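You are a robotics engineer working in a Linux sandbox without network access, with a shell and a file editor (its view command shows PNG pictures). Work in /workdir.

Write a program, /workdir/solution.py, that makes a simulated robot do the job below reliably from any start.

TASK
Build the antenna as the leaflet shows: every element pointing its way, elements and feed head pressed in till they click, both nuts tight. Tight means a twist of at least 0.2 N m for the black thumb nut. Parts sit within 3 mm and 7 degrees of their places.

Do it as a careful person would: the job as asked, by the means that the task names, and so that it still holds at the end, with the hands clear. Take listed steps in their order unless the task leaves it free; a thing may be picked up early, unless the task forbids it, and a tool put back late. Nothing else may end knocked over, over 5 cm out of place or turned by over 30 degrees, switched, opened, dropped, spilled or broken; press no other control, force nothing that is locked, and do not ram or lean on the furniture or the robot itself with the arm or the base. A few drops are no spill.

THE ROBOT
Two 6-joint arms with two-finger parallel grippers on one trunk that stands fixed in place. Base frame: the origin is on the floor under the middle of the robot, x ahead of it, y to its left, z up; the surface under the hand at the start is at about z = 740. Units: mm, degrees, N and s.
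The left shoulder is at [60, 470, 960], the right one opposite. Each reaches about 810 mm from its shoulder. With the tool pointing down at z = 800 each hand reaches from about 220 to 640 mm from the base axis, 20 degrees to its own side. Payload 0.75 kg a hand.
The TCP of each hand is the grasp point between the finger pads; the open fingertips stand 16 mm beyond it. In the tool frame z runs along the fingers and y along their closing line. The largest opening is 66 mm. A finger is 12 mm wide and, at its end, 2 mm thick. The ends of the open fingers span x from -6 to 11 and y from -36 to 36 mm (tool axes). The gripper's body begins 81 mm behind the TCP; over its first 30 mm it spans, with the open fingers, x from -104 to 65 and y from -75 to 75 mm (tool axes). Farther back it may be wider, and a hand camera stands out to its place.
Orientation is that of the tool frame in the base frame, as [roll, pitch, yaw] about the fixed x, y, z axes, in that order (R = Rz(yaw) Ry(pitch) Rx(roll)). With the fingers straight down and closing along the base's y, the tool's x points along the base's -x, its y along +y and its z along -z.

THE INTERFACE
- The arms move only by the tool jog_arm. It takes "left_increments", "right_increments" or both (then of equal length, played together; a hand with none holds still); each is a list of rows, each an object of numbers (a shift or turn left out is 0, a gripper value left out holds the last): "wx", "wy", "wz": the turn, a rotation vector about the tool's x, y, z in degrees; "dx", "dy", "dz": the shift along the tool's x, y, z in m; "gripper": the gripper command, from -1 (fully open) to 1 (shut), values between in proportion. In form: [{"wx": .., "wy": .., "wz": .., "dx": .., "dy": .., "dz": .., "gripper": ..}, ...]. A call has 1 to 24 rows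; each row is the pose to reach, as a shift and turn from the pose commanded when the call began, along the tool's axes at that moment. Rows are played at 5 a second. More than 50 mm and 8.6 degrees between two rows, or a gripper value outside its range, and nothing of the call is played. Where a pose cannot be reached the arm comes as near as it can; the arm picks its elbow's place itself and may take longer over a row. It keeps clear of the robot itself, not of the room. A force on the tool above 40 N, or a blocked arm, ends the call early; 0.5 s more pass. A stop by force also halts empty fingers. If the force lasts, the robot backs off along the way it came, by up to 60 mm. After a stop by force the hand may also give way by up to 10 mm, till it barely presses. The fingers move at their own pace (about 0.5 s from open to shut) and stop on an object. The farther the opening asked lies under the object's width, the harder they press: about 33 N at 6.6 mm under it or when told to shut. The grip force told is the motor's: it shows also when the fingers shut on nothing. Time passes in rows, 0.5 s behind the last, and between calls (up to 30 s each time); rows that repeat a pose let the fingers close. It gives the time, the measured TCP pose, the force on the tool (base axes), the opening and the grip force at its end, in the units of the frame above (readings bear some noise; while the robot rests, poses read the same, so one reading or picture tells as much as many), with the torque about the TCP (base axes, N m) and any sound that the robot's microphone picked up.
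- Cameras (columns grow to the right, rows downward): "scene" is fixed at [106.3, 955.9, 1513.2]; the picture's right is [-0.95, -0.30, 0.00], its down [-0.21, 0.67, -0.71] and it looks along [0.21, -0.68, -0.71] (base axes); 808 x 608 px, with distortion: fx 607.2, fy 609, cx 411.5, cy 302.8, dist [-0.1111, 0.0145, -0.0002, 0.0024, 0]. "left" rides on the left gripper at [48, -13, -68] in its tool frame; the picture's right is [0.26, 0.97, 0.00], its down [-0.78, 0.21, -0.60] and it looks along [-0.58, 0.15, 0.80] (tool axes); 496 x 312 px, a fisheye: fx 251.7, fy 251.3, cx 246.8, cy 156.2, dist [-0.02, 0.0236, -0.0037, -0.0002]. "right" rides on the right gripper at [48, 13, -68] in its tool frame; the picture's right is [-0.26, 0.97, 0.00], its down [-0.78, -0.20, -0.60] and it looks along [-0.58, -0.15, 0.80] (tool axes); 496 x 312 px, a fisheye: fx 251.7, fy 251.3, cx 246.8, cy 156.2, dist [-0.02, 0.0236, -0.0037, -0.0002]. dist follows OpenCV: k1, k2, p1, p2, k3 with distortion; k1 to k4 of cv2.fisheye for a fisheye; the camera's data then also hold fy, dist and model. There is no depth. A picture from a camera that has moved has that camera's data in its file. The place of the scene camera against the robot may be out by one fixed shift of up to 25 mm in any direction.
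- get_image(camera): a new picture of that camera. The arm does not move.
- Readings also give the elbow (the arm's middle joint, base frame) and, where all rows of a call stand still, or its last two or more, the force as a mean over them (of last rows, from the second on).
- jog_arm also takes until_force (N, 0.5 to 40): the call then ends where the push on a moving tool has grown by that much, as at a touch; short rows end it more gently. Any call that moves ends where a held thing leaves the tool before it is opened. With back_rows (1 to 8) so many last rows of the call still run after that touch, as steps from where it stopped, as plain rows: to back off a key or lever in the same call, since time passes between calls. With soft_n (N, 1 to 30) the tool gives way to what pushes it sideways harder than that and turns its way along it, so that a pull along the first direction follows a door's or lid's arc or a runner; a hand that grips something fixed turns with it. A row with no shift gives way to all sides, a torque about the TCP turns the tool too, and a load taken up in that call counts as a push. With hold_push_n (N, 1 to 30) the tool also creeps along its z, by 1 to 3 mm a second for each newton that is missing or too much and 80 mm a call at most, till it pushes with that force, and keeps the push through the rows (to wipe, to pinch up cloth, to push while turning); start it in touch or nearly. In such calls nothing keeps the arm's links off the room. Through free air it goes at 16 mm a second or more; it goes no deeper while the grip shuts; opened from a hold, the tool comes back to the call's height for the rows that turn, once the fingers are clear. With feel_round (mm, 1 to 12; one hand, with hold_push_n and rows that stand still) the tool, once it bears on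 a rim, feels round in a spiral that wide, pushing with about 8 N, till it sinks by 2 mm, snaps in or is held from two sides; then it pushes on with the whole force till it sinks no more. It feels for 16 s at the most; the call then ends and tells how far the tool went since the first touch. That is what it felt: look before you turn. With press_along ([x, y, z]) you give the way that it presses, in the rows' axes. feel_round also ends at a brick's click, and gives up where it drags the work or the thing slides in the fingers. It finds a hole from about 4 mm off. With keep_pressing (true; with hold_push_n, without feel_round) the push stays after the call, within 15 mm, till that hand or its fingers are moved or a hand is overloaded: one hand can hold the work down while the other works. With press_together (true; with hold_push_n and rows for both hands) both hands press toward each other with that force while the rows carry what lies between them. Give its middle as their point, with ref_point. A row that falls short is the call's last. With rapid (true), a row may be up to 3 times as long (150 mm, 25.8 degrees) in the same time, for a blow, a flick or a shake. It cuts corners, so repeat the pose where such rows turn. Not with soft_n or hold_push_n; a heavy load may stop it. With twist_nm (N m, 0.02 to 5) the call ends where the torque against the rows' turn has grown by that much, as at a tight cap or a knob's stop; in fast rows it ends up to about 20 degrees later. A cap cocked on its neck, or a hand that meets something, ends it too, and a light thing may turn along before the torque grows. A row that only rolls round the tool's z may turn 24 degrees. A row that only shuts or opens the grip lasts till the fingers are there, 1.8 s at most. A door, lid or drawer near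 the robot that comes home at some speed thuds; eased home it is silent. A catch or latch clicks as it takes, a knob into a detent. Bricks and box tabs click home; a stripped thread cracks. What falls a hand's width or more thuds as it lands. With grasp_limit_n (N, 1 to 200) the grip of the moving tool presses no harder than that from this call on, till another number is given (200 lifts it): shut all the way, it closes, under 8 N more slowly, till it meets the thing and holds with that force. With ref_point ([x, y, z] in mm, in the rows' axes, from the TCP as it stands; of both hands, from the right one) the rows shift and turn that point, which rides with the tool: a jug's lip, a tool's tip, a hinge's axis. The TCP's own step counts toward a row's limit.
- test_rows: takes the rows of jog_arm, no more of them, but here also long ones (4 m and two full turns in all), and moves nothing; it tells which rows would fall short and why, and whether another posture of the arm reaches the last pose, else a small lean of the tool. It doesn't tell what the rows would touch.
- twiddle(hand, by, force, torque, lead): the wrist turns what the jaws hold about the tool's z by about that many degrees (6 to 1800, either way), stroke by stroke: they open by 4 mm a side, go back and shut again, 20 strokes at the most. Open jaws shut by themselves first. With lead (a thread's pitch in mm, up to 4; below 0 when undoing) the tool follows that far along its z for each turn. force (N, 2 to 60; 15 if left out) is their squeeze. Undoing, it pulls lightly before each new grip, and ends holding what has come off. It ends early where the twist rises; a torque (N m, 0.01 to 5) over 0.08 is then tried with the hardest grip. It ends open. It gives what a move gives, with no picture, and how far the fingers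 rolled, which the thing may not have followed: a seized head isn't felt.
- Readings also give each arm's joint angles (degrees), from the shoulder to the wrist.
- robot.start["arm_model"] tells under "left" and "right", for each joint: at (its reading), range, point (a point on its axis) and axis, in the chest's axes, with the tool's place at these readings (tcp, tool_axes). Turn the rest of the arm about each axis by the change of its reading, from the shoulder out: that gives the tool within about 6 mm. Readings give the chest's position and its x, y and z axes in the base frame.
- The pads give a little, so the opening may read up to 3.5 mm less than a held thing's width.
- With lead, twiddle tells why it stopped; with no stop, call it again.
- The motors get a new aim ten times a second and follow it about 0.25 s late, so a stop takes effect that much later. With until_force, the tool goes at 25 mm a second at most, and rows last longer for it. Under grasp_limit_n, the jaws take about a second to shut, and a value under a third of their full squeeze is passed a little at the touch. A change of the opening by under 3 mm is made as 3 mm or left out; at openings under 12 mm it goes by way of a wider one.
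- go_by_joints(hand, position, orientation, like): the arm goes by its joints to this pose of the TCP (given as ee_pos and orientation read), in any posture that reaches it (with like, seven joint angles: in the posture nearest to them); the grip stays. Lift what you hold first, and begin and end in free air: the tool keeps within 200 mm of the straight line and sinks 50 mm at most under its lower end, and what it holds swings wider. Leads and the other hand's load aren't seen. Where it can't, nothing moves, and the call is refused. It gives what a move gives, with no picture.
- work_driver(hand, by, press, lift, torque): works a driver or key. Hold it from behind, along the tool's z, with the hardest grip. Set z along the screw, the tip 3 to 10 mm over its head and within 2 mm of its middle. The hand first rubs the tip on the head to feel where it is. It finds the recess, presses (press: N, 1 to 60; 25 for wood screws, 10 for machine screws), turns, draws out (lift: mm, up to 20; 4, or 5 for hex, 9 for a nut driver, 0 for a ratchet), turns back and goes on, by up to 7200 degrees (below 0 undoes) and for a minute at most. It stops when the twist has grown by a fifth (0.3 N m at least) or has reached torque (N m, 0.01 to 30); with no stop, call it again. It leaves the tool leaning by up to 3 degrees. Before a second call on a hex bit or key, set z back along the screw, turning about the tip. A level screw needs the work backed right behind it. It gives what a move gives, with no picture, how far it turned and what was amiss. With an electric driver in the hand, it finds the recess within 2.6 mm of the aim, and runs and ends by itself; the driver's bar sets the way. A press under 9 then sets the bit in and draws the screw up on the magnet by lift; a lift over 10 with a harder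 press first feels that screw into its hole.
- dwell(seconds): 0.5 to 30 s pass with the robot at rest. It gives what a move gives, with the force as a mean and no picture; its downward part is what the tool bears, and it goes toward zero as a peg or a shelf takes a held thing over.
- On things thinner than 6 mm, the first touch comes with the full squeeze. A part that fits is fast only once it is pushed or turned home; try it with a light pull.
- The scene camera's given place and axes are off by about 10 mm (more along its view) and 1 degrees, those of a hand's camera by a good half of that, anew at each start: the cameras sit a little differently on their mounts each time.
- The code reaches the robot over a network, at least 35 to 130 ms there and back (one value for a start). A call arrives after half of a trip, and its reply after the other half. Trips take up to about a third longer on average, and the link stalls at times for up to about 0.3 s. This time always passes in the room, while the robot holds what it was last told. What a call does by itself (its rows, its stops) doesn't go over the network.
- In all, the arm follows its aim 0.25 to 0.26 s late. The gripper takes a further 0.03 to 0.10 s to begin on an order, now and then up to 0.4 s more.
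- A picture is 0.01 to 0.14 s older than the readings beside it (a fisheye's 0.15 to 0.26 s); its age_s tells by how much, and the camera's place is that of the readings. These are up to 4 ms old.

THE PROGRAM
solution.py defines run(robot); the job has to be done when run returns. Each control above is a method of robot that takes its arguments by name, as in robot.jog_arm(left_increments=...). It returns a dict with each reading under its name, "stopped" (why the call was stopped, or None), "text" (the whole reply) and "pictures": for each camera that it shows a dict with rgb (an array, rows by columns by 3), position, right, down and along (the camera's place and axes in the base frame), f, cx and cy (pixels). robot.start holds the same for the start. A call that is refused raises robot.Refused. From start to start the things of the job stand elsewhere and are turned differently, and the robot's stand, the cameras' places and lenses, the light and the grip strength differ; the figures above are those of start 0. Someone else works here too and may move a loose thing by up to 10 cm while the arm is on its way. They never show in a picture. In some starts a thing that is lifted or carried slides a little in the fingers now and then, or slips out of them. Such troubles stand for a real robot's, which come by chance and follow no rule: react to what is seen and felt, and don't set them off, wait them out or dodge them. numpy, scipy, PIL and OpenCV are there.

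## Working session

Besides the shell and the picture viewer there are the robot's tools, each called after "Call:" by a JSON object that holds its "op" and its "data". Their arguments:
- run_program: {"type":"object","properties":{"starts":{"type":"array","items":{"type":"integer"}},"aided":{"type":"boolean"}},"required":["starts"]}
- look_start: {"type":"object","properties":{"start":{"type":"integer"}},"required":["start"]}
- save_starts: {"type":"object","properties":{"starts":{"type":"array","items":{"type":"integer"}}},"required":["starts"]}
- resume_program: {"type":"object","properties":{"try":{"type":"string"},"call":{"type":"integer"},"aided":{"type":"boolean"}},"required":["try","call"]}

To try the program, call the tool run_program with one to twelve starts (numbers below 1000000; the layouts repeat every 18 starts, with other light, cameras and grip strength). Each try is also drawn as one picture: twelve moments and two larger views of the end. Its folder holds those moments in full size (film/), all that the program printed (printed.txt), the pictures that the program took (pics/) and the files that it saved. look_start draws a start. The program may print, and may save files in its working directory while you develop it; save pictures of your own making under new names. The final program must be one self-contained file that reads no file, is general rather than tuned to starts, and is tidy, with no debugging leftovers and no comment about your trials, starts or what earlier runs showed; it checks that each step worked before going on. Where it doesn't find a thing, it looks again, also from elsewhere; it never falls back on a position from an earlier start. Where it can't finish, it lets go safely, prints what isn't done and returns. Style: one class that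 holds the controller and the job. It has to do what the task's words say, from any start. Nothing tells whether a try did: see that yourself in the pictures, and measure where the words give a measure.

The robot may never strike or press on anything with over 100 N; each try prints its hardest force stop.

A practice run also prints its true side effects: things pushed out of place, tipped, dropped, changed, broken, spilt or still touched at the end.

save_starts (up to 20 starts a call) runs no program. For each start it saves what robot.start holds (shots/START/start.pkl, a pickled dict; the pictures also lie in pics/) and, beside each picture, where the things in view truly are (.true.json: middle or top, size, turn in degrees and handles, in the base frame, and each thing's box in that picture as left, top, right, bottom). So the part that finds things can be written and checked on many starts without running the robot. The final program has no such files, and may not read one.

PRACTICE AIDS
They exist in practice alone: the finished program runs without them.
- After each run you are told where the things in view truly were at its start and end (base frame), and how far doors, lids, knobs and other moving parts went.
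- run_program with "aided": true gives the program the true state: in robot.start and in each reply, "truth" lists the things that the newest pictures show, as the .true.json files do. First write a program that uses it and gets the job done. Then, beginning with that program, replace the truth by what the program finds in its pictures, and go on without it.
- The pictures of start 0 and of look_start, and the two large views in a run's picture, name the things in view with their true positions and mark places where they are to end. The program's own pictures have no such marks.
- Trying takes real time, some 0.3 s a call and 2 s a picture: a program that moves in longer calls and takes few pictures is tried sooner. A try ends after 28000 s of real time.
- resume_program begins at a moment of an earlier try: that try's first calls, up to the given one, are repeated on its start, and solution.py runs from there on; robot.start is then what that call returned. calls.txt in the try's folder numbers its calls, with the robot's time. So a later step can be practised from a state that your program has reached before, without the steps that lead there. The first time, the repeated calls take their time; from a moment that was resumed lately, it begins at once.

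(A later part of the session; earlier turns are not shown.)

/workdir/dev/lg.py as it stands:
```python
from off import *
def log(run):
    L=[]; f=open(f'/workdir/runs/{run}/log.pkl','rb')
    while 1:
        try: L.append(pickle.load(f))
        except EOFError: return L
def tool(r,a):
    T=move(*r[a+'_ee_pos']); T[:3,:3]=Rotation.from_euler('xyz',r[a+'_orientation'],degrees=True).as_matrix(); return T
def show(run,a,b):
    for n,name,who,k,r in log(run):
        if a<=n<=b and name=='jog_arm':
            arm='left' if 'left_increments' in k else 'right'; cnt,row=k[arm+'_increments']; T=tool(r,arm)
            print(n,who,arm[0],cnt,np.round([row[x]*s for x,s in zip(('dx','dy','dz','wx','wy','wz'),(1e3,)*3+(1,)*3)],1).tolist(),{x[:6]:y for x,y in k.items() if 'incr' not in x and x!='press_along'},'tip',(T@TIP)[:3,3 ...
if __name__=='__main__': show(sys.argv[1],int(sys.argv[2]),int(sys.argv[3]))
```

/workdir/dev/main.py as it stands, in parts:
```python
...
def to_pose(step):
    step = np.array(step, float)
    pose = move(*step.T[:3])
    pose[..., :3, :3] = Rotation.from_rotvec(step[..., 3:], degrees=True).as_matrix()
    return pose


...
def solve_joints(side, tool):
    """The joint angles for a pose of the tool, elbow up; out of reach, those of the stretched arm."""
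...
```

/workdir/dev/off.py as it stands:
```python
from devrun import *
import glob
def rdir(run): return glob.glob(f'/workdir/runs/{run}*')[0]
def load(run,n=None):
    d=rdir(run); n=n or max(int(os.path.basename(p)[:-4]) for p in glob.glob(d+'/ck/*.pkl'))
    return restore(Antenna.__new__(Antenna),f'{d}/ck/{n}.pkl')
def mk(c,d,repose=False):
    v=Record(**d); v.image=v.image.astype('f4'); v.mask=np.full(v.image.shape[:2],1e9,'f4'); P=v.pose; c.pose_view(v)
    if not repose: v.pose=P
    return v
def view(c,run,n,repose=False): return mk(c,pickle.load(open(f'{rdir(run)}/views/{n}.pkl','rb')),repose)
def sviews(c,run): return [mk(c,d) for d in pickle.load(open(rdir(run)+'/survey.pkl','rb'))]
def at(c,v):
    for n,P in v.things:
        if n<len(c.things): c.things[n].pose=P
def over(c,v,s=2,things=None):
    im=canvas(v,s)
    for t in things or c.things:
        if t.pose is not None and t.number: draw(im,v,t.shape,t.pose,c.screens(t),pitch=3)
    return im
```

```bash
cd /workdir/runs; for k in 126 109 110 111 112 113 114 117 118 119 120 121; do echo "--- $k $(grep -c '^== ck' 044_start$k/notes.txt) $(grep '^== ck' 044_start$k/notes.txt | tail -1 | cut -c1-80)"; grep "^!!\|Traceback" 044_start$k/notes.txt | cut -c1-130 | uniq -c; done; cat 044_start118/notes.txt | cut -c1-200; ls 044_start118 044_start118/views | head -70 | tr '\n' ' '
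```

```text
--- 126 19 == ck 1368 step 17 white feed head t=2719 real=2792 cpu=175 view=158
      1 !! the left arm was stopped: it fell short
      1 !! the black nut has shifted in the left hand
      1 !! the right arm was stopped: stopped in row 6 (right hand): the held thing left the tool; the commanded pose is now the measured 
      1 !! the purple element slipped out of the right hand
      1 !! The antenna is built.
--- 109 19 == ck 1280 step 17 white feed head t=2514 real=2574 cpu=121 view=155
      1 !! the white feed head cannot be brought to its place
      1 !! the right arm was stopped: stopped in row 4 (right hand): the held thing left the tool; the commanded pose is now the measured 
      1 !! the yellow element slipped out of the right hand
      1 !! The antenna is built.
--- 110 19 == ck 1250 step 17 white feed head t=2502 real=2717 cpu=207 view=153
      1 !! the left arm finds no free way
      1 !! the left arm was stopped: stopped in row 6 (left hand): the held thing left the tool; the commanded pose is now the measured on
      1 !! the brass spacer slipped out of the left hand
      1 !! The antenna is built.
--- 111 19 == ck 1370 step 17 white feed head t=2695 real=2732 cpu=161 view=156
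      1 !! the left arm cannot reach that far
      1 !! The antenna is built.
--- 112 19 == ck 1266 step 17 white feed head t=2565 real=2557 cpu=131 view=146
      1 !! The antenna is built.
--- 113 19 == ck 1598 step 17 white feed head t=3162 real=3140 cpu=231 view=195
      1 !! the left arm was stopped: stopped in row 8 (left hand): the held thing left the tool; the commanded pose is now the measured on
      1 !! the yellow element slipped out of the left hand
      1 !! the red element did not snap in
      1 !! the red element did not go into its hole
      1 !! the right arm was stopped: stopped in row 20 (right hand): the held thing left the tool; the commanded pose is now the measured
      1 !! the red element slipped out of the right hand
      1 !! the right arm was stopped: it fell short
      1 !! the right arm was stopped: stopped in row 5 (right hand): the arm was blocked; the commanded pose is now the measured one
      1 !! the right arm finds no free way
      1 !! the right arm was stopped: it fell short
      1 !! the right arm finds no free way
      1 !! the right arm was stopped: it fell short
      1 !! the right arm finds no free way
      1 !! the right arm was stopped: stopped in row 4 (right hand): the arm was blocked (hand on something outside); the commanded pose i
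      1 !! the right arm finds no free way
      1 !! the right arm was stopped: stopped in row 9 (right hand): the held thing left the tool; the commanded pose is now the measured 
      1 !! the red element slipped out of the right hand
      1 !! the purple element did not go into its hole
      1 !! The antenna is built.
--- 114 19 == ck 1508 step 17 white feed head t=3028 real=3187 cpu=251 view=175
      1 !! the green element did not go into its hole
      1 !! the left arm was stopped: stopped in row 22 (left hand): the arm was blocked (hand on something outside); the commanded pose is
      1 !! the left arm was stopped: stopped in row 6 (left hand): the held thing left the tool; the commanded pose is now the measured on
      1 !! the blue element slipped out of the left hand
      1 !! the blue element did not go into its hole
      1 !! The antenna is built.
--- 117 19 == ck 1333 step 17 white feed head t=2558 real=2632 cpu=143 view=147
      1 !! The antenna is built.
--- 118 0 
      1 !! the right arm was stopped: it fell short
      1 !! the left camera does not make out the lower boom
      1 !! Not done: red element, orange element, yellow element, green element, blue element, purple element, brass spacer, white spacer,
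--- 119 19 == ck 1262 step 17 white feed head t=2535 real=2634 cpu=167 view=151
      1 !! The antenna is built.
--- 120 18 == ck 1187 step 16 purple element t=2421 real=2424 cpu=148 view=151
      1 !! the left arm finds no free way
      1 !! the left arm was stopped: stopped in row 22 (left hand): the held thing left the tool; the commanded pose is now the measured o
      1 !! the red element slipped out of the left hand
      1 !! the left arm was stopped: stopped in row 7 (left hand): the held thing left the tool; the commanded pose is now the measured on
      1 !! the red element slipped out of the left hand
      1 !! the right arm was stopped: it fell short
      1 !! the right arm was stopped: stopped in row 7 (right hand): the held thing left the tool; the commanded pose is now the measured 
      1 !! the white feed head slipped out of the right hand
     10 !! the white feed head cannot be brought to its place
      1 !! Not done: white feed head
--- 121 19 == ck 1334 step 17 white feed head t=2602 real=2637 cpu=163 view=175
      1 !! the left arm was stopped: it fell short
      1 !! the left arm was stopped: stopped in row 5 (left hand): the force on the tool passed its limit at 42 N (the readings are from a
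      1 !! the purple element has shifted in the left hand
      1 !! The antenna is built.
!! the right arm was stopped: it fell short
!! the left camera does not make out the lower boom
!! Not done: red element, orange element, yellow element, green element, blue element, purple element, brass spacer, white spacer, many upper boom, black nut, black nut, red element, orange element, y
044_start118: calls.txt film film.png log.pkl notes.txt pics printed.txt solution.py views  044_start118/views: 1.pkl 10.pkl 11.pkl 12.pkl 13.pkl 14.pkl 15.pkl 16.pkl 17.pkl 18.pkl 19.pkl 2.pkl 20.pkl 21.pkl 22.pkl 23.pkl 24.pkl 25.pkl 26.pkl 27.pkl 28.pkl 29.pkl 3.pkl 30.pkl 31.pkl 32.pkl 33.pkl 34.pkl 35.pkl 36.pkl 4.pkl 5.pkl 6.pkl 7.pkl 8.pkl 9.pkl 
```

```bash
cd /workdir/dev; export OMP_NUM_THREADS=1; python3 lg.py 044_start118 1 120 | cut -c1-200 | awk 'NR<=34'; n=$(grep -n "step 16" ../runs/044_start120/notes.txt | cut -d: -f1); sed -n "$n,\$p" ../runs/044_start120/notes.txt | cut -c1-220 | head -50
```

```text
1 follow r 24 [69.4, -516.0, -11.2, 0.5, -1.3, 0.1] {} tip [281.8, -539.3, 1002.5] J [-17.6, -22.7, 120.7, 0.6, 82.1, -17.7] F [5, -1, 1] 66.0 
2 follow r 2 [2.8, -1.2, 1.1, 0.0, 0.0, 0.0] {} tip [279.0, -540.0, 1000.9] J [-17.9, -23.2, 121.5, 0.4, 81.7, -17.9] F [6, 0, 2] 66.0 
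3 follow l 9 [-25.1, -136.3, 104.4, -0.2, 0.3, -0.1] {} tip [378.0, 201.8, 983.2] J [-39.9, 13.0, 84.8, 0.1, 83.2, -39.8] F [-4, 5, -1] 66.0 
6 follow l 8 [-68.5, 132.5, -14.6, 0.9, -1.6, -0.1] {} tip [451.2, 329.6, 987.0] J [-19.4, 12.7, 84.5, -0.3, 83.5, -19.5] F [3, -1, -2] 66.0 
9 follow l 8 [1.9, -151.3, 13.2, -1.1, 1.3, 0.1] {} tip [448.1, 180.4, 986.7] J [-36.5, 27.1, 62.4, 0.1, 91.1, -36.3] F [-7, 6, -3] 66.0 
12 follow l 10 [0.6, 187.8, -5.2, 0.9, -1.7, -0.2] {} tip [449.1, 365.1, 984.5] J [-15.0, 9.8, 88.9, 0.0, 81.2, -15.2] F [6, -3, 2] 66.0 
15 follow l 8 [-50.1, -14.1, 69.5, 24.3, 16.8, -3.4] {} tip [493.5, 345.6, 928.1] J [-4.1, 29.9, 74.5, -25.6, 89.5, -3.9] F [-7, -1, -1] 66.0 
18 follow l 17 [11.0, -89.8, 37.2, -24.8, -37.7, -65.6] {} tip [492.4, 256.8, 931.0] J [-31.3, 32.8, 64.8, 12.4, 90.7, -102.2] F [-7, 5, -1] 66.0 
21 follow l 15 [-142.5, -19.8, -2.7, -14.3, 18.5, -69.3] {} tip [560.6, 373.7, 967.0] J [-7.9, 39.3, 46.0, -6.8, 102.5, -150.2] F [-11, 1, -4] 66.0 
24 follow l 24 [-100.7, -21.0, 3.0, 16.9, -12.6, 148.8] {} tip [493.0, 455.1, 954.7] J [-1.0, 13.0, 90.4, -2.2, 71.4, 7.4] F [8, 0, 1] 66.0 
25 follow l 12 [47.1, 18.4, 10.0, -4.8, -2.7, 57.1] {} tip [454.3, 483.7, 942.6] J [1.7, 3.0, 106.8, -0.4, 59.9, 66.5] F [7, -1, 0] 66.0 
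28 follow l 16 [-66.4, -90.5, 29.9, -17.8, -11.1, -68.2] {} tip [409.6, 386.6, 905.3] J [-25.3, -5.3, 129.8, 34.2, 38.5, -53.9] F [5, -2, 0] 66.0 
31 follow l 8 [-35.1, -0.6, 29.3, -21.6, 18.6, 9.4] {} tip [446.8, 398.1, 903.7] J [-26.7, 16.3, 102.3, 32.9, 71.8, -42.8] F [-5, 2, 0] 66.0 
34 follow l 14 [157.7, 198.0, -34.3, 29.3, 9.8, 2.5] {} tip [270.6, 541.4, 1003.9] J [17.1, -24.1, 121.6, 1.3, 83.5, 16.9] F [4, 1, 2] 66.0 
35 follow r 24 [-251.1, 434.2, 44.5, -4.0, -27.7, -35.6] {} tip [536.6, -109.3, 959.9] J [39.6, 31.1, 65.4, -8.4, 57.0, 6.1] F [-6, -5, -1] 66.0 
36 follow r 13 [-11.8, 293.5, 45.3, -13.0, -13.6, -12.0] {} tip [399.6, 149.7, 896.2] J [64.0, 53.6, 41.3, -12.7, 47.0, 17.0] F [-5, -11, 0] 66.0 
39 follow r 16 [-6.6, -59.4, 25.0, -31.4, -3.4, 65.2] {} tip [450.6, 143.4, 879.0] J [50.4, 53.3, 57.8, 67.1, 25.8, 2.9] F [4, 5, -1] 66.0 
42 follow r 15 [9.3, 32.0, -40.1, 16.8, 12.5, -67.1] {} tip [436.5, 114.0, 897.4] J [52.9, 51.1, 45.9, 19.4, 47.1, -17.5] F [3, 2, -3] 66.0 
43 follow r 24 [343.4, -183.9, -470.2, 27.9, 24.2, 46.4] {} tip [379.8, -490.1, 1015.6] J [-8.2, -11.8, 109.1, 7.4, 75.2, -21.0] F [7, 0, 1] 66.0 
44 follow r 8 [108.3, -30.3, -3.9, 2.2, 6.9, 11.5] {} tip [280.2, -540.2, 1001.7] J [-20.9, -23.9, 121.9, 3.9, 80.9, -21.6] F [5, -1, 1] 66.0 
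45 follow l 18 [-110.7, -342.7, 13.8, 1.1, 0.4, 0.3] {} tip [380.3, 203.8, 983.3] J [-39.2, 13.6, 84.0, -0.3, 84.2, -39.1] F [-4, 5, -2] 66.0 
48 follow l 8 [-67.4, 130.3, -15.7, 1.0, -2.8, -0.1] {} tip [450.0, 327.4, 987.8] J [-19.8, 12.0, 85.3, -0.3, 82.5, -19.7] F [6, -3, 0] 66.0 
51 follow l 8 [0.6, -149.8, 13.6, -1.1, 2.1, 0.1] {} tip [448.0, 182.2, 985.5] J [-36.3, 26.8, 63.3, -0.1, 90.5, -36.2] F [-7, 6, -3] 66.0 
54 follow l 10 [2.6, 186.3, 0.6, 0.6, -1.8, -0.1] {} tip [447.9, 363.7, 976.5] J [-15.1, 10.2, 90.0, -0.1, 80.1, -15.2] F [7, -2, 1] 66.0 
57 follow l 8 [-50.1, -16.4, 69.3, 24.5, 16.6, -3.3] {} tip [493.1, 343.1, 921.2] J [-4.2, 30.3, 75.4, -26.0, 88.4, -3.4] F [-5, 0, -1] 66.0 
60 follow l 17 [13.4, -85.9, 36.7, -25.2, -38.1, -65.7] {} tip [487.3, 258.0, 923.7] J [-31.6, 32.0, 67.7, 12.7, 88.8, -102.8] F [-7, 5, 0] 66.0 
63 follow l 15 [-136.5, -19.2, -3.7, -14.5, 18.8, -69.4] {} tip [554.2, 366.8, 959.8] J [-8.7, 37.6, 50.4, -7.0, 99.8, -150.6] F [-10, 2, -3] 66.0 
66 follow l 24 [-102.0, -24.1, 3.4, 17.0, -12.8, 148.7] {} tip [487.4, 452.5, 947.7] J [-1.5, 12.5, 92.5, -2.0, 70.1, 7.0] F [7, 0, 1] 66.0 
67 follow l 12 [45.6, 19.6, 9.2, -4.8, -2.7, 57.1] {} tip [449.2, 482.6, 935.6] J [1.4, 2.6, 108.8, -0.1, 58.4, 66.3] F [6, 0, 1] 66.0 
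70 follow l 16 [-66.1, -86.0, 29.0, -17.7, -11.1, -68.4] {} tip [409.4, 387.4, 899.6] J [-25.4, -4.5, 130.2, 35.4, 38.0, -55.5] F [6, -2, -1] 66.0 
73 follow l 8 [-29.9, 2.3, 26.6, -21.2, 18.6, 9.4] {} tip [440.1, 400.8, 899.2] J [-26.5, 15.3, 104.6, 32.6, 70.3, -43.6] F [-4, 3, 0] 66.0 
76 follow l 9 [-26.5, 9.8, -95.5, 28.7, 12.8, -17.0] {} tip [450.8, 350.4, 973.3] J [-16.8, 11.7, 88.5, 0.2, 80.5, -36.6] F [3, -1, -3] 66.0 
79 follow l 8 [-44.0, -27.7, 66.2, 17.7, 23.7, -3.7] {} tip [499.2, 333.0, 925.6] J [-5.4, 31.0, 73.2, -25.8, 88.8, -25.2] F [-7, 0, 0] 66.0 
82 follow l 17 [34.2, -69.4, 34.8, -10.7, -43.6, -65.5] {} tip [499.1, 258.1, 923.5] J [-30.8, 33.8, 64.4, 12.2, 89.8, -121.5] F [-6, 4, -1] 66.0 
== ck 1187 step 16 purple element t=2421 real=2424 cpu=148 view=151
 #1187 route white feed head19 11.1 r w22 p[0.0, 0.0, 0.0] z[-0.0, -0.71, -0.71] y[1.0, 0.0, -0.0] 
  v152 confirm True [-0.8, 0.5, 1.7, -0.0, -1.6, 0.0] head -0.1 flat 0.72/58 free 0.75 last 0.72/58
  v153 confirm True [0.3, -0.3, -0.2, -0.0, 0.4, -0.0] head -0.4 flat 0.70/138 free 0.71 last 0.72/80
  #1199 grip right 20.9 moved [0.2, -0.1, 0.1, 0.1, 0.0, -0.0]
 #1200 route white feed head19 6.5 r w22 p[-0.0, -0.6, -0.2] z[-0.0, -0.71, -0.71] y[1.0, 0.0, -0.0] 
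  v154 load own [0.1, 0.2, 0.2, 0.6, -0.5, -0.0] sc 0.68/85 
   site [-0.6, -0.3, -0.0, 0.0, 0.0, -0.2] sc 0.86/38
  v155 load own [-0.1, 0.1, 0.1, 0.5, -0.2, -0.1] sc 0.61/84 
   site [-0.4, -0.6, 0.0, 0.0, 0.0, -0.3] sc 0.78/36
   #1219 jog_arm hold_p=12 feel_r=3 the right went: [-2.4, -5.0, -7.7] | stopped in row 5 (right hand): sank
   feel [-0.1, 0.1, 19.7, -0.1, 0.1, 179.6] -> [-0.8, -2.1, 8.4, -1.9, -3.3, 179.7] False 20.9
   press held calls 2 [-0.3 -0.3 -0. ] no [7,9,13][7,8,20]
!! the right arm was stopped: it fell short
   #1224 jog_arm stopped in row 7 (right hand): the held thing left the tool
!! the right arm was stopped: stopped in row 7 (right hand): the held thing left the tool; the commanded pose is now the measured one
 #1224 route white feed head19 5.9 r w22 p[-0.1, -0.9, -0.5] z[-0.01, -0.72, -0.69] y[1.0, 0.0, -0.0] 
!! the white feed head slipped out of the right hand
  search white feed head19 ...
  search white feed head19 [424.7, 277.0, 759.1, 180.0, 0.0, -120.9]
 #1231 route white feed head19 70.0 
  relocate white feed head19 [424.7, 277.0, 759.1, 180.0, 0.0, -120.9]
  relocated False [424.7, 277.0, 759.1, 180.0, 0.0, -120.9]
!! the white feed head cannot be brought to its place
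 #1231 route white feed head19 70.0 
  relocate white feed head19 [424.7, 277.0, 759.1, 180.0, 0.0, -120.9]
  relocated False [424.7, 277.0, 759.1, 180.0, 0.0, -120.9]
!! the white feed head cannot be brought to its place
 #1231 route white feed head19 70.0 
  relocate white feed head19 [424.7, 277.0, 759.1, 180.0, 0.0, -120.9]
  relocated False [424.7, 277.0, 759.1, 180.0, 0.0, -120.9]
!! the white feed head cannot be brought to its place
 #1231 route white feed head19 70.0 
  relocate white feed head19 [424.7, 277.0, 759.1, 180.0, 0.0, -120.9]
  relocated False [424.7, 277.0, 759.1, 180.0, 0.0, -120.9]
!! the white feed head cannot be brought to its place
 #1231 route white feed head19 70.0 
  relocate white feed head19 [424.7, 277.0, 759.1, 180.0, 0.0, -120.9]
  relocated False [424.7, 277.0, 759.1, 180.0, 0.0, -120.9]
!! the white feed head cannot be brought to its place
 #1231 route white feed head19 70.0 
  relocate white feed head19 [424.7, 277.0, 759.1, 180.0, 0.0, -120.9]
  relocated False [424.7, 277.0, 759.1, 180.0, 0.0, -120.9]
!! the white feed head cannot be brought to its place
 #1231 route white feed head19 70.0 
  relocate white feed head19 [424.7, 277.0, 759.1, 180.0, 0.0, -120.9]
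  relocated False [424.7, 277.0, 759.1, 180.0, 0.0, -120.9]
!! the white feed head cannot be brought to its place
 #1231 route white feed head19 70.0 
  relocate white feed head19 [424.7, 277.0, 759.1, 180.0, 0.0, -120.9]
```

```bash
cd /workdir/dev; export OMP_NUM_THREADS=1; cat > x.py <<'EOF'
from off import *
ims=[pickle.load(open(f'/workdir/runs/044_start118/views/{n}.pkl','rb'))['image'] for n in (1,2,3,4,5,6,7,11,12,13,14,15)]
im=np.vstack([np.hstack(ims[k:k+3]) for k in (0,3,6,9)]); cv2.imwrite('/workdir/v/a.png',im[:,:,::-1])
EOF
python3 x.py
```

```text
(no output)
```

View /workdir/v/a.png

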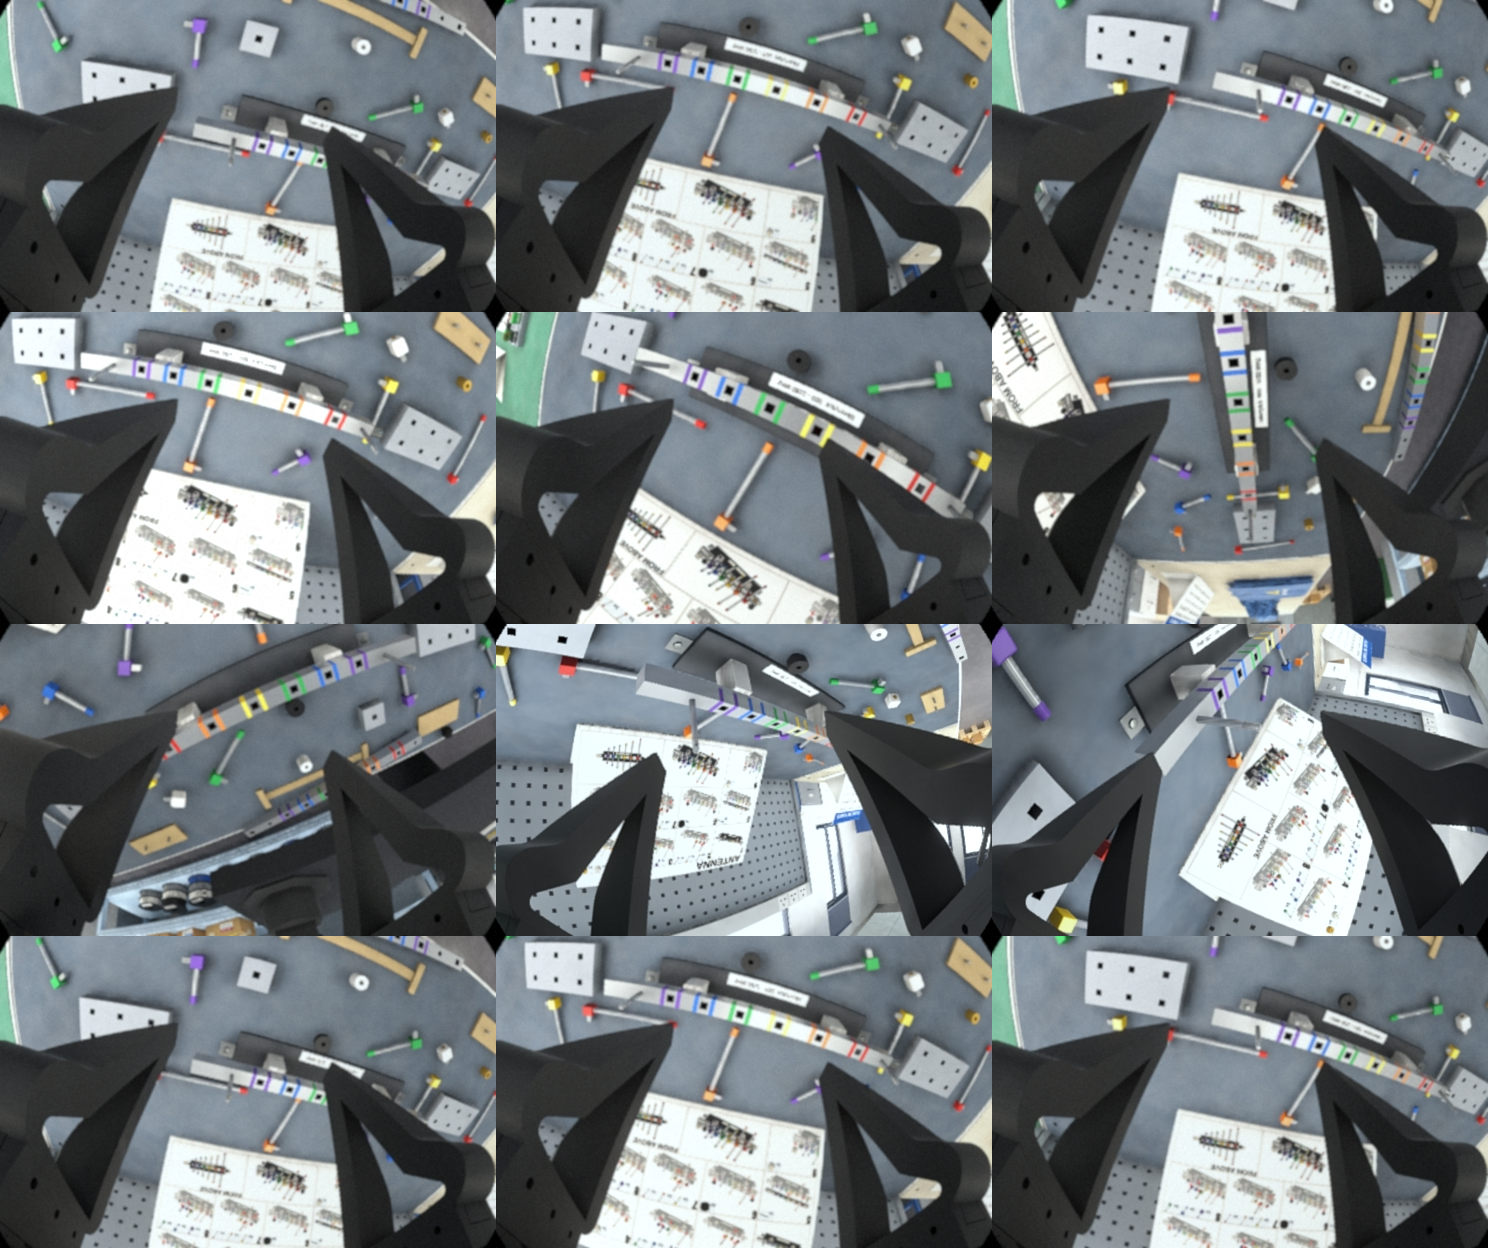

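```bash
cd /workdir/dev; export OMP_NUM_THREADS=1; cat > x.py <<'EOF'
from lg import *
for k in (118,126,120,121,113):
    run=f'044_start{k}'; L=[e for e in log(run)]; prev={}
    print('---',k)
    for n,name,who,kw,r in L:
        if name=='jog_arm' and who=='follow':
            a='left' if 'left_increments' in kw else 'right'; cnt,row=kw[a+'_increments']
            if prev and not r['stopped'] and 'until_force' not in kw and 'twist_nm' not in kw:
                want=tool(prev,a)@to_pose([row[x]*s for x,s in zip(('dx','dy','dz','wx','wy','wz'),(1e3,)*3+(1,)*3)])
                f,t=gap(want,tool(r,a)); s=1 if a=='left' else -1
                if f>45 or t>8: print(n,a[0],cnt,'off %.0f %.1f'%(f,t),'from',solve_joints(s,tool(prev,a)).round().tolist(),'want',solve_joints(s,want).round().tolist(),'got',solve_joints(s,tool(r,a)).round().tolist(),'tip',(tool(r,a)@TIP)[:3,3].round().tolist(),'F',np.round(r[a+'_contact_force']).tolist(),'dt %.1f'%(r['t']-prev['t']))
        prev=r
EOF
python3 x.py; sed -n 39,44p ../runs/044_start118/calls.txt | cut -c1-300; python3 lg.py 044_start120 1219 1225 | cut -c1-220
```

```text
--- 118
--- 126
359 l 3 off 48 6.6 from [-33.0, 31.0, 92.0, -0.0, 57.0, 149.0] want [-33.0, 26.0, 90.0, -0.0, 56.0, 149.0] got [-33.0, 31.0, 92.0, -0.0, 57.0, 149.0] tip [450.0, 216.0, 812.0] F [-0.0, -2.0, -12.0] dt 1.2
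423 l 3 off 52 6.6 from [-37.0, 38.0, 78.0, 1.0, 65.0, -36.0] want [-37.0, 33.0, 76.0, 0.0, 65.0, -37.0] got [-37.0, 38.0, 78.0, 1.0, 66.0, -37.0] tip [453.0, 171.0, 815.0] F [-4.0, 3.0, -5.0] dt 1.2
433 l 3 off 50 6.5 from [-38.0, 36.0, 79.0, 1.0, 65.0, -36.0] want [-38.0, 32.0, 77.0, 1.0, 65.0, -36.0] got [-38.0, 36.0, 79.0, 1.0, 66.0, -36.0] tip [452.0, 170.0, 827.0] F [2.0, -1.0, -1.0] dt 1.2
492 l 3 off 54 7.1 from [-42.0, 40.0, 74.0, 2.0, 66.0, 138.0] want [-42.0, 35.0, 72.0, 2.0, 65.0, 139.0] got [-42.0, 40.0, 73.0, 2.0, 66.0, 138.0] tip [450.0, 128.0, 815.0] F [-1.0, 2.0, -5.0] dt 1.2
560 l 3 off 64 7.3 from [-54.0, 36.0, 89.0, 40.0, 42.0, 102.0] want [-54.0, 31.0, 87.0, 41.0, 42.0, 102.0] got [-54.0, 36.0, 89.0, 40.0, 42.0, 102.0] tip [451.0, 86.0, 817.0] F [2.0, -3.0, -8.0] dt 1.2
1041 l 3 off 48 7.1 from [-37.0, 12.0, 120.0, 42.0, 29.0, 113.0] want [-37.0, 8.0, 118.0, 43.0, 27.0, 113.0] got [-37.0, 12.0, 120.0, 42.0, 29.0, 113.0] tip [449.0, 265.0, 859.0] F [0.0, -2.0, -5.0] dt 1.2
1117 l 3 off 48 6.6 from [-34.0, 28.0, 88.0, 2.0, 64.0, 148.0] want [-34.0, 23.0, 86.0, 2.0, 64.0, 148.0] got [-34.0, 27.0, 88.0, 1.0, 65.0, 148.0] tip [451.0, 217.0, 855.0] F [2.0, -1.0, -5.0] dt 1.2
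1351 l 3 off 72 8.1 from [-39.0, 39.0, 78.0, -48.0, 45.0, 82.0] want [-39.0, 33.0, 76.0, -50.0, 44.0, 83.0] got [-39.0, 39.0, 78.0, -48.0, 45.0, 82.0] tip [447.0, 10.0, 859.0] F [0.0, -2.0, -10.0] dt 1.2
1359 l 3 off 52 5.7 from [-39.0, 37.0, 77.0, -46.0, 46.0, 80.0] want [-39.0, 33.0, 76.0, -47.0, 46.0, 80.0] got [-40.0, 37.0, 77.0, -46.0, 46.0, 80.0] tip [447.0, 10.0, 874.0] F [1.0, -0.0, -1.0] dt 1.2
--- 120
1182 l 3 off 51 6.8 from [-36.0, 31.0, 82.0, 1.0, 69.0, 139.0] want [-36.0, 26.0, 80.0, 2.0, 69.0, 139.0] got [-36.0, 31.0, 82.0, 1.0, 69.0, 139.0] tip [452.0, 196.0, 857.0] F [-1.0, -2.0, -15.0] dt 1.2
1222 r 4 off 96 10.1 from [48.0, 56.0, 48.0, 43.0, 45.0, -65.0] want [48.0, 49.0, 47.0, 45.0, 43.0, -67.0] got [48.0, 56.0, 48.0, 43.0, 45.0, -65.0] tip [447.0, 114.0, 864.0] F [8.0, 8.0, -8.0] dt 1.4
--- 121
517 l 7 off 59 4.3 from [-37.0, 55.0, 63.0, 19.0, 49.0, 140.0] want [-37.0, 49.0, 62.0, 18.0, 53.0, 142.0] got [-37.0, 55.0, 63.0, 18.0, 51.0, 144.0] tip [568.0, 154.0, 744.0] F [27.0, -17.0, -18.0] dt 2.1
1150 l 3 off 49 6.6 from [-19.0, 28.0, 86.0, 2.0, 65.0, -13.0] want [-19.0, 24.0, 85.0, 2.0, 65.0, -13.0] got [-19.0, 28.0, 86.0, 2.0, 65.0, -13.0] tip [500.0, 324.0, 854.0] F [0.0, -1.0, -9.0] dt 1.1
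1208 l 3 off 49 6.4 from [-24.0, 32.0, 80.0, 4.0, 69.0, -19.0] want [-24.0, 27.0, 79.0, 4.0, 69.0, -19.0] got [-25.0, 32.0, 80.0, 4.0, 69.0, -19.0] tip [502.0, 282.0, 855.0] F [-1.0, -0.0, -15.0] dt 1.2
1317 l 3 off 61 7.3 from [-21.0, 32.0, 91.0, -53.0, 53.0, 109.0] want [-21.0, 28.0, 89.0, -56.0, 53.0, 110.0] got [-21.0, 32.0, 91.0, -53.0, 53.0, 109.0] tip [491.0, 158.0, 859.0] F [-0.0, -2.0, -8.0] dt 1.2
--- 113
465 l 3 off 48 6.5 from [-34.0, 31.0, 90.0, 1.0, 58.0, 153.0] want [-34.0, 27.0, 89.0, 1.0, 58.0, 153.0] got [-34.0, 31.0, 90.0, 1.0, 59.0, 153.0] tip [450.0, 214.0, 815.0] F [0.0, -1.0, -14.0] dt 1.3
526 l 3 off 52 6.7 from [-38.0, 36.0, 82.0, 2.0, 60.0, -32.0] want [-38.0, 31.0, 81.0, 2.0, 60.0, -32.0] got [-38.0, 36.0, 82.0, 2.0, 60.0, -32.0] tip [450.0, 169.0, 815.0] F [1.0, -2.0, -9.0] dt 1.2
589 l 3 off 54 7.0 from [-43.0, 40.0, 74.0, 2.0, 65.0, 142.0] want [-43.0, 35.0, 72.0, 3.0, 64.0, 142.0] got [-43.0, 40.0, 74.0, 2.0, 65.0, 142.0] tip [450.0, 126.0, 817.0] F [-5.0, 4.0, -3.0] dt 1.3
668 l 3 off 65 7.5 from [-55.0, 35.0, 90.0, 40.0, 41.0, 106.0] want [-55.0, 30.0, 88.0, 41.0, 40.0, 106.0] got [-54.0, 35.0, 90.0, 40.0, 41.0, 107.0] tip [450.0, 81.0, 821.0] F [2.0, -2.0, -10.0] dt 1.2
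1175 r 7 off 56 4.6 from [67.0, 56.0, 65.0, -48.0, 27.0, 81.0] want [67.0, 49.0, 65.0, -43.0, 30.0, 76.0] got [67.0, 54.0, 65.0, -44.0, 29.0, 76.0] tip [385.0, 112.0, 779.0] F [5.0, 11.0, -14.0] dt 6.0
1532 l 3 off 62 7.9 from [-51.0, 34.0, 79.0, 19.0, 55.0, 127.0] want [-51.0, 29.0, 77.0, 20.0, 54.0, 127.0] got [-51.0, 34.0, 79.0, 19.0, 55.0, 127.0] tip [448.0, 84.0, 860.0] F [2.0, -2.0, -10.0] dt 1.3
1593 r 3 off 72 8.7 from [49.0, 53.0, 41.0, 8.0, 74.0, 134.0] want [48.0, 47.0, 41.0, 8.0, 71.0, 134.0] got [49.0, 53.0, 41.0, 8.0, 74.0, 134.0] tip [450.0, 18.0, 862.0] F [7.0, 8.0, -1.0] dt 1.3
39 74.8 s jog_arm
40 75.9 s dwell
41 76.0 s get_image
42 79.7 s jog_arm
43 85.4 s jog_arm
44 87.6 s jog_arm
1219 feel_in r 5 [0.0, 0.0, 0.0, 0.0, 0.0, 0.0] {'hold_p': 12, 'feel_r': 3} tip [447.5, 114.1, 864.1] J [48.3, 55.8, 47.0, 41.2, 45.5, -63.9] F [-2, -2, 1] 20.9 STOP
1220 follow r 5 [36.6, 9.4, 21.0, -2.3, 3.8, 1.2] {'until_': 38} tip [447.3, 113.7, 864.3] J [48.2, 55.7, 47.3, 41.9, 45.5, -64.8] F [7, 9, 13] 20.9 
1221 follow r 5 [21.1, 6.7, 13.4, -1.6, 1.9, 0.6] {'until_': 38} tip [447.1, 113.6, 864.3] J [48.1, 55.6, 47.7, 42.6, 45.3, -65.4] F [7, 8, 20] 20.9 
1222 follow r 4 [-75.7, -13.8, -56.7, 4.9, -8.3, -3.1] {} tip [447.1, 113.8, 864.1] J [48.1, 55.6, 47.6, 42.6, 45.3, -65.4] F [8, 8, -8] 20.9 
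1223 follow r 7 [-29.3, -0.8, -27.8, -0.3, 0.6, 0.1] {} tip [446.0, 109.0, 868.9] J [48.2, 55.8, 44.9, 37.7, 49.2, -60.7] F [9, 18, -26] 21.0 
1224 follow r 7 [2.5, -0.3, -4.5, -0.6, 3.0, 0.2] {} tip [449.7, 107.1, 913.5] J [47.9, 53.7, 40.3, 34.7, 54.4, -56.1] F [-5, -6, -1] 0.0 STOP
1225 follow r 4 [8.3, 0.6, 24.5, -0.2, -0.5, 0.8] {} tip [450.1, 118.1, 898.2] J [48.4, 57.1, 37.1, 35.3, 53.5, -55.6] F [-4, -4, 1] 0.0 
```

```bash
cd /workdir/dev; export OMP_NUM_THREADS=1; cat > x.py <<'EOF'
from lg import *
L={e[0]:e for e in log('044_start118')}
for n,p in ((36,35),(39,36),(42,40)):
    row=L[n][3]['right_increments'][1]; want=tool(L[p][4],'right')@to_pose([row[x]*s for x,s in zip(('dx','dy','dz','wx','wy','wz'),(1e3,)*3+(1,)*3)])
    print(n,st(inv(want)@tool(L[n][4],'right')),solve_joints(-1,want).round(1),solve_joints(-1,tool(L[n][4],'right')).round(1),L[n][4]['stopped'])
EOF
python3 x.py; a=$(grep -n "red element did not snap" ../runs/044_start113/notes.txt | cut -d: -f1); sed -n "$((a-12)),$((a+62))p" ../runs/044_start113/notes.txt | grep -v "trace" | cut -c1-210
```

```text
36 [-0.9, -1.8, 2.5, 0.7, 0.2, -0.1] [ 64.   52.6  43.1 -11.9  45.9  16.6] [ 64.   53.6  41.3 -12.7  47.   17. ] None
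39 [5.7, -6.4, 9.0, 0.1, 1.0, -0.2] [50.1 51.5 59.4 67.  25.2  3.1] [50.4 53.3 57.8 67.1 25.8  2.9] None
42 [16.2, -6.7, 12.5, 0.2, 1.8, 1.1] [ 53.3  50.   44.8  19.4  47.4 -17.7] [ 52.9  51.1  45.9  19.4  47.1 -17.5] None
  v49 load other [-1.7, -0.3, 0.1, -2.4, -0.2, -0.3] sc 0.74/123 
  #255 grip left 17.1 moved [0.1, -1.0, 0.5, 0.2, -0.1, 0.2]
 #259 route red element2 2.1 l w18 p[-0.5, 0.0, 0.1] z[-0.5, 0.0, -0.87] y[0.0, 1.0, 0.0] 
  v50 load own [-0.3, 0.1, 0.3, -0.0, -0.0, 0.1] sc 0.84/32 
   site [0.1, 0.0, 0.1, 0.1, 0.0, 0.1] sc 0.91/226
  v51 load own [-0.0, 0.1, 0.1, 0.0, -0.0, -0.0] sc 0.85/32 
   site [0.2, -0.1, 0.2, 0.0, -0.0, 0.0] sc 0.89/238
   #274 jog_arm hold_p=12 feel_r=3 the left went: [0.3, -0.3, -6.3] | stopped in row 5 (left hand): sank
   feel [0.4, -0.0, 17.1, -0.1, -0.0, -0.0] -> [2.8, -0.7, 5.1, 0.2, -0.6, 0.3] False 16.7
   press held calls 2 [-0.1  0.1 -0.1] no [-3,1,16][1,0,23]
   #285 jog_arm until_=38 stopped in row 3 (left hand): the force on the tool passed its limit at 46 N (the readings are from after the stop)
   press thumb calls 4 [-0.1  0.8 -0.1] no [-5,2,19][2,2,28][-1,1,37][-2,0,-1]
!! the red element did not snap in
 #288 route red element2 9.0 l w18 p[0.0, 0.0, 0.0] z[-0.5, 0.0, -0.87] y[0.0, 1.0, 0.0] 
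  v52 confirm True [0.0, -0.4, 0.6, -0.0, 1.5, 0.2] head 58.7 flat 0.68/131 free 0.69 last 0.68/131
  v53 confirm True [0.3, 0.5, 1.8, 0.0, 0.7, -0.2] head 60.5 flat 0.72/265 free 0.72 last 0.77/134
  #298 grip left 16.9 moved [0.3, -0.5, -0.3, 0.2, -0.1, 0.1]
  v53 unplug tilt [-0.  -2.2]
 #300 route red element2 2.1 l w18 p[-0.1, 0.0, 0.0] z[-0.5, 0.0, -0.86] y[0.0, 1.0, 0.0] 
  v54 load own [0.6, -0.1, -0.7, 0.0, -0.0, 0.1] sc 0.66/32 
   site [0.2, -0.0, 0.1, 0.0, 0.0, 0.1] sc 0.92/244
  v55 load own [-0.0, 0.1, -0.4, -0.0, -0.0, 0.1] sc 0.81/32 
   site [0.2, 0.1, 0.3, 0.0, 0.0, 0.1] sc 0.91/236
   #322 jog_arm hold_p=12 feel_r=3 the left went: [-4.3, -0.5, -5.4] | stopped in row 5 (left hand): sank
   feel [0.0, -0.2, 17.5, 0.3, 0.2, 0.1] -> [-3.5, -0.8, 7.8, 0.7, -0.3, 0.2] False 16.7
  v57 examine [-0.1, 0.0, 1.9, -0.3, -8.1, -0.2] firm True merits [-19, -17, -17, -26, 53, 40] best 0.77/173 30
!! the red element did not go into its hole
 #331 route red element2 4.8 l w18 p[-0.7, 0.0, -0.8] z[-0.62, 0.0, -0.78] y[0.0, 1.0, 0.0] 
  v58 load own [1.0, -0.0, -0.6, 0.0, 0.0, 0.0] sc 0.73/25 ex
   site [0.4, -0.1, 0.1, 0.0, 0.0, 0.1] sc 0.80/263
  v59 load own [-0.0, -0.0, -0.0, 0.0, 0.0, 0.0] sc 0.73/25 ex
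   site [0.2, -0.1, 0.3, 0.0, 0.0, 0.1] sc 0.81/260
   #344 jog_arm hold_p=12 feel_r=3 the left went: [0.4, 0.3, -1.2] | heard: snap | stopped in row 5 (left hand): sank
   feel [0.1, 0.0, 15.9, 0.1, -0.2, -0.2] -> [0.4, -0.2, 1.5, 0.0, -0.4, 0.3] True 16.7
   press held calls 0 [ 0.  -0.1  0.1] SNAP 
  v60 inspect [0.0, 0.3, 0.1, -0.0, -0.0, 0.3] sc 0.80/122
== ck 350 step 0 red element t=721 real=975 cpu=138 view=60
 #350 route orange element5 16.8 r w8 p[37.5, 0.0, -4.5] z[-0.71, 0.0, -0.71] y[0.0, -1.0, -0.0] l w18 p[0.0, 0.0, 0.0] z[0.5, 0.0, -0.87] y[0.0, -1.0, 0.0] 
  v61 confirm True [-2.1, 0.5, -0.9, 0.0, 0.3, -0.1] head 9.9 flat 0.88/109 free 0.88 last 0.87/109
  v62 confirm True [3.4, -0.4, 1.6, 0.0, -0.6, -0.0] head 11.3 flat 0.82/222 free 0.81 last 0.86/108
  #362 grip right 6.5 moved [-0.3, 0.2, 0.3, -0.1, 0.0, 0.1]
  v63 unplug tilt [0.  3.3] 0.28/127 0.66/150
 #366 route orange element5 11.8 r w8 p[37.6, 0.0, -4.4] z[-0.71, 0.0, -0.71] y[0.0, -1.0, -0.0] l w18 p[0.0, 0.0, 0.0] z[0.5, 0.0, -0.87] y[0.0, -1.0, 0.0] 
  v64 load other [0.0, 0.6, -0.7, -1.0, -0.5, 1.0] sc 0.82/67 
  #374 grip left 16.9 moved [0.1, -0.8, 0.1, 0.0, -0.1, 0.1]
 #377 route orange element5 3.3 l w18 p[0.1, -0.0, -1.7] z[0.5, 0.0, -0.86] y[0.0, -1.0, 0.0] 
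  v65 load own [-0.6, -0.3, -0.0, 0.1, -0.0, -0.2] sc 0.82/33 
   site [-0.3, 0.0, 0.4, -0.1, 0.0, 0.0] sc 0.91/283
  v66 load own [-0.0, -0.1, -0.0, 0.0, 0.0, -0.0] sc 0.91/33 
   site [-0.4, -0.1, 0.5, -0.1, 0.0, 0.1] sc 0.91/298
   #395 jog_arm hold_p=12 feel_r=3 the left went: [-3.1, 0.8, -11.9] | stopped in row 5 (left hand): sank
   feel [-0.1, 0.1, 17.5, 0.2, 0.3, -0.2] -> [0.5, 0.0, 0.6, 0.1, 0.6, 0.1] False 16.7
   #397 jog_arm until_=38 heard: snap
   press held calls 2 [ 0.6  0.  -1.7] SNAP [-1,1,17][4,-1,26]
  v67 inspect [0.1, -0.2, 0.0, 0.1, -0.1, 0.5] sc 0.74/72
== ck 403 step 1 orange element t=813 real=1056 cpu=139 view=67
 #403 route yellow element6 25.6 l w8 p[31.0, -5.0, 0.0] z[0.0, -1.0, 0.0] y[0.0, 0.0, 1.0] r w8 p[54.0, 6.9, 4.0] z[0.0, 0.87, 0.5] y[0.0, -0.5, 0.9] l w18 p[0.0, 0.0, -3.0] z[0.0, 0.0, -1.0] y[0.0, -1.0, 0.0]
  v68 confirm True [-0.3, -0.5, 0.1, 0.0, -0.2, 0.4] head 0.2 flat 0.90/107 free 0.90 last 0.90/107
  v69 confirm True [0.2, 0.3, 0.1, -0.0, 0.0, -0.0] head 0.5 flat 0.91/231 free 0.91 last 0.92/125
  #416 grip left 6.5 moved [0.2, -0.0, -0.4, -0.0, 0.1, 0.0]
   lift [22. -7. 41.]
 #419 route yellow element6 19.5 l w8 p[30.7, -5.2, 0.0] z[-0.0, -1.0, 0.0] y[0.0, 0.0, 1.0] r w8 p[54.0, 6.9, 4.0] z[0.0, 0.87, 0.5] y[0.0, -0.5, 0.9] l w18 p[0.0, 0.0, -3.0] z[0.0, 0.0, -1.0] y[0.0, -1.0, 0.0
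  v70 load other [0.7, 0.4, -0.6, -1.4, -0.4, 0.2] sc 0.85/111 
  #429 grip right 6.5 moved [0.0, 0.8, 0.2, -0.2, 0.1, -0.1]
 #432 route yellow element6 8.3 r w8 p[53.3, 7.2, 4.2] z[-0.0, 0.87, 0.5] y[0.0, -0.5, 0.9] l w18 p[0.0, 0.0, -3.0] z[0.0, 0.0, -1.0] y[0.0, -1.0, 0.0] 
  v71 load other [0.9, 0.1, -0.3, 5.0, 0.1, -0.0] sc 0.94/80 
  #441 grip left 16.9 moved [1.1, 0.5, 0.7, -0.3, 0.3, 0.3]
 #444 route yellow element6 0.4 l w18 p[-0.5, -0.0, -2.5] z[-0.01, -0.0, -1.0] y[0.0, -1.0, 0.0] 
  v72 load own [-0.3, -0.2, 0.5, 0.0, 0.0, -0.0] sc 0.84/26 
   site [-0.2, -0.3, 0.3, 0.0, 0.1, 0.1] sc 0.89/459
  v73 load own [0.3, -0.2, 0.4, 0.1, 0.0, 0.0] sc 0.80/26 
   site [0.0, -0.3, 0.3, 0.0, 0.1, 0.1] sc 0.91/457
   #462 jog_arm hold_p=12 feel_r=3 the left went: [-0.7, 0.8, -10.2] | stopped in row 5 (left hand): sank
   feel [-0.1, -0.3, 16.5, 0.1, 0.2, -0.1] -> [0.3, -0.2, 1.5, -0.0, 0.0, 0.1] False 16.7
   #464 jog_arm until_=38 heard: snap
```

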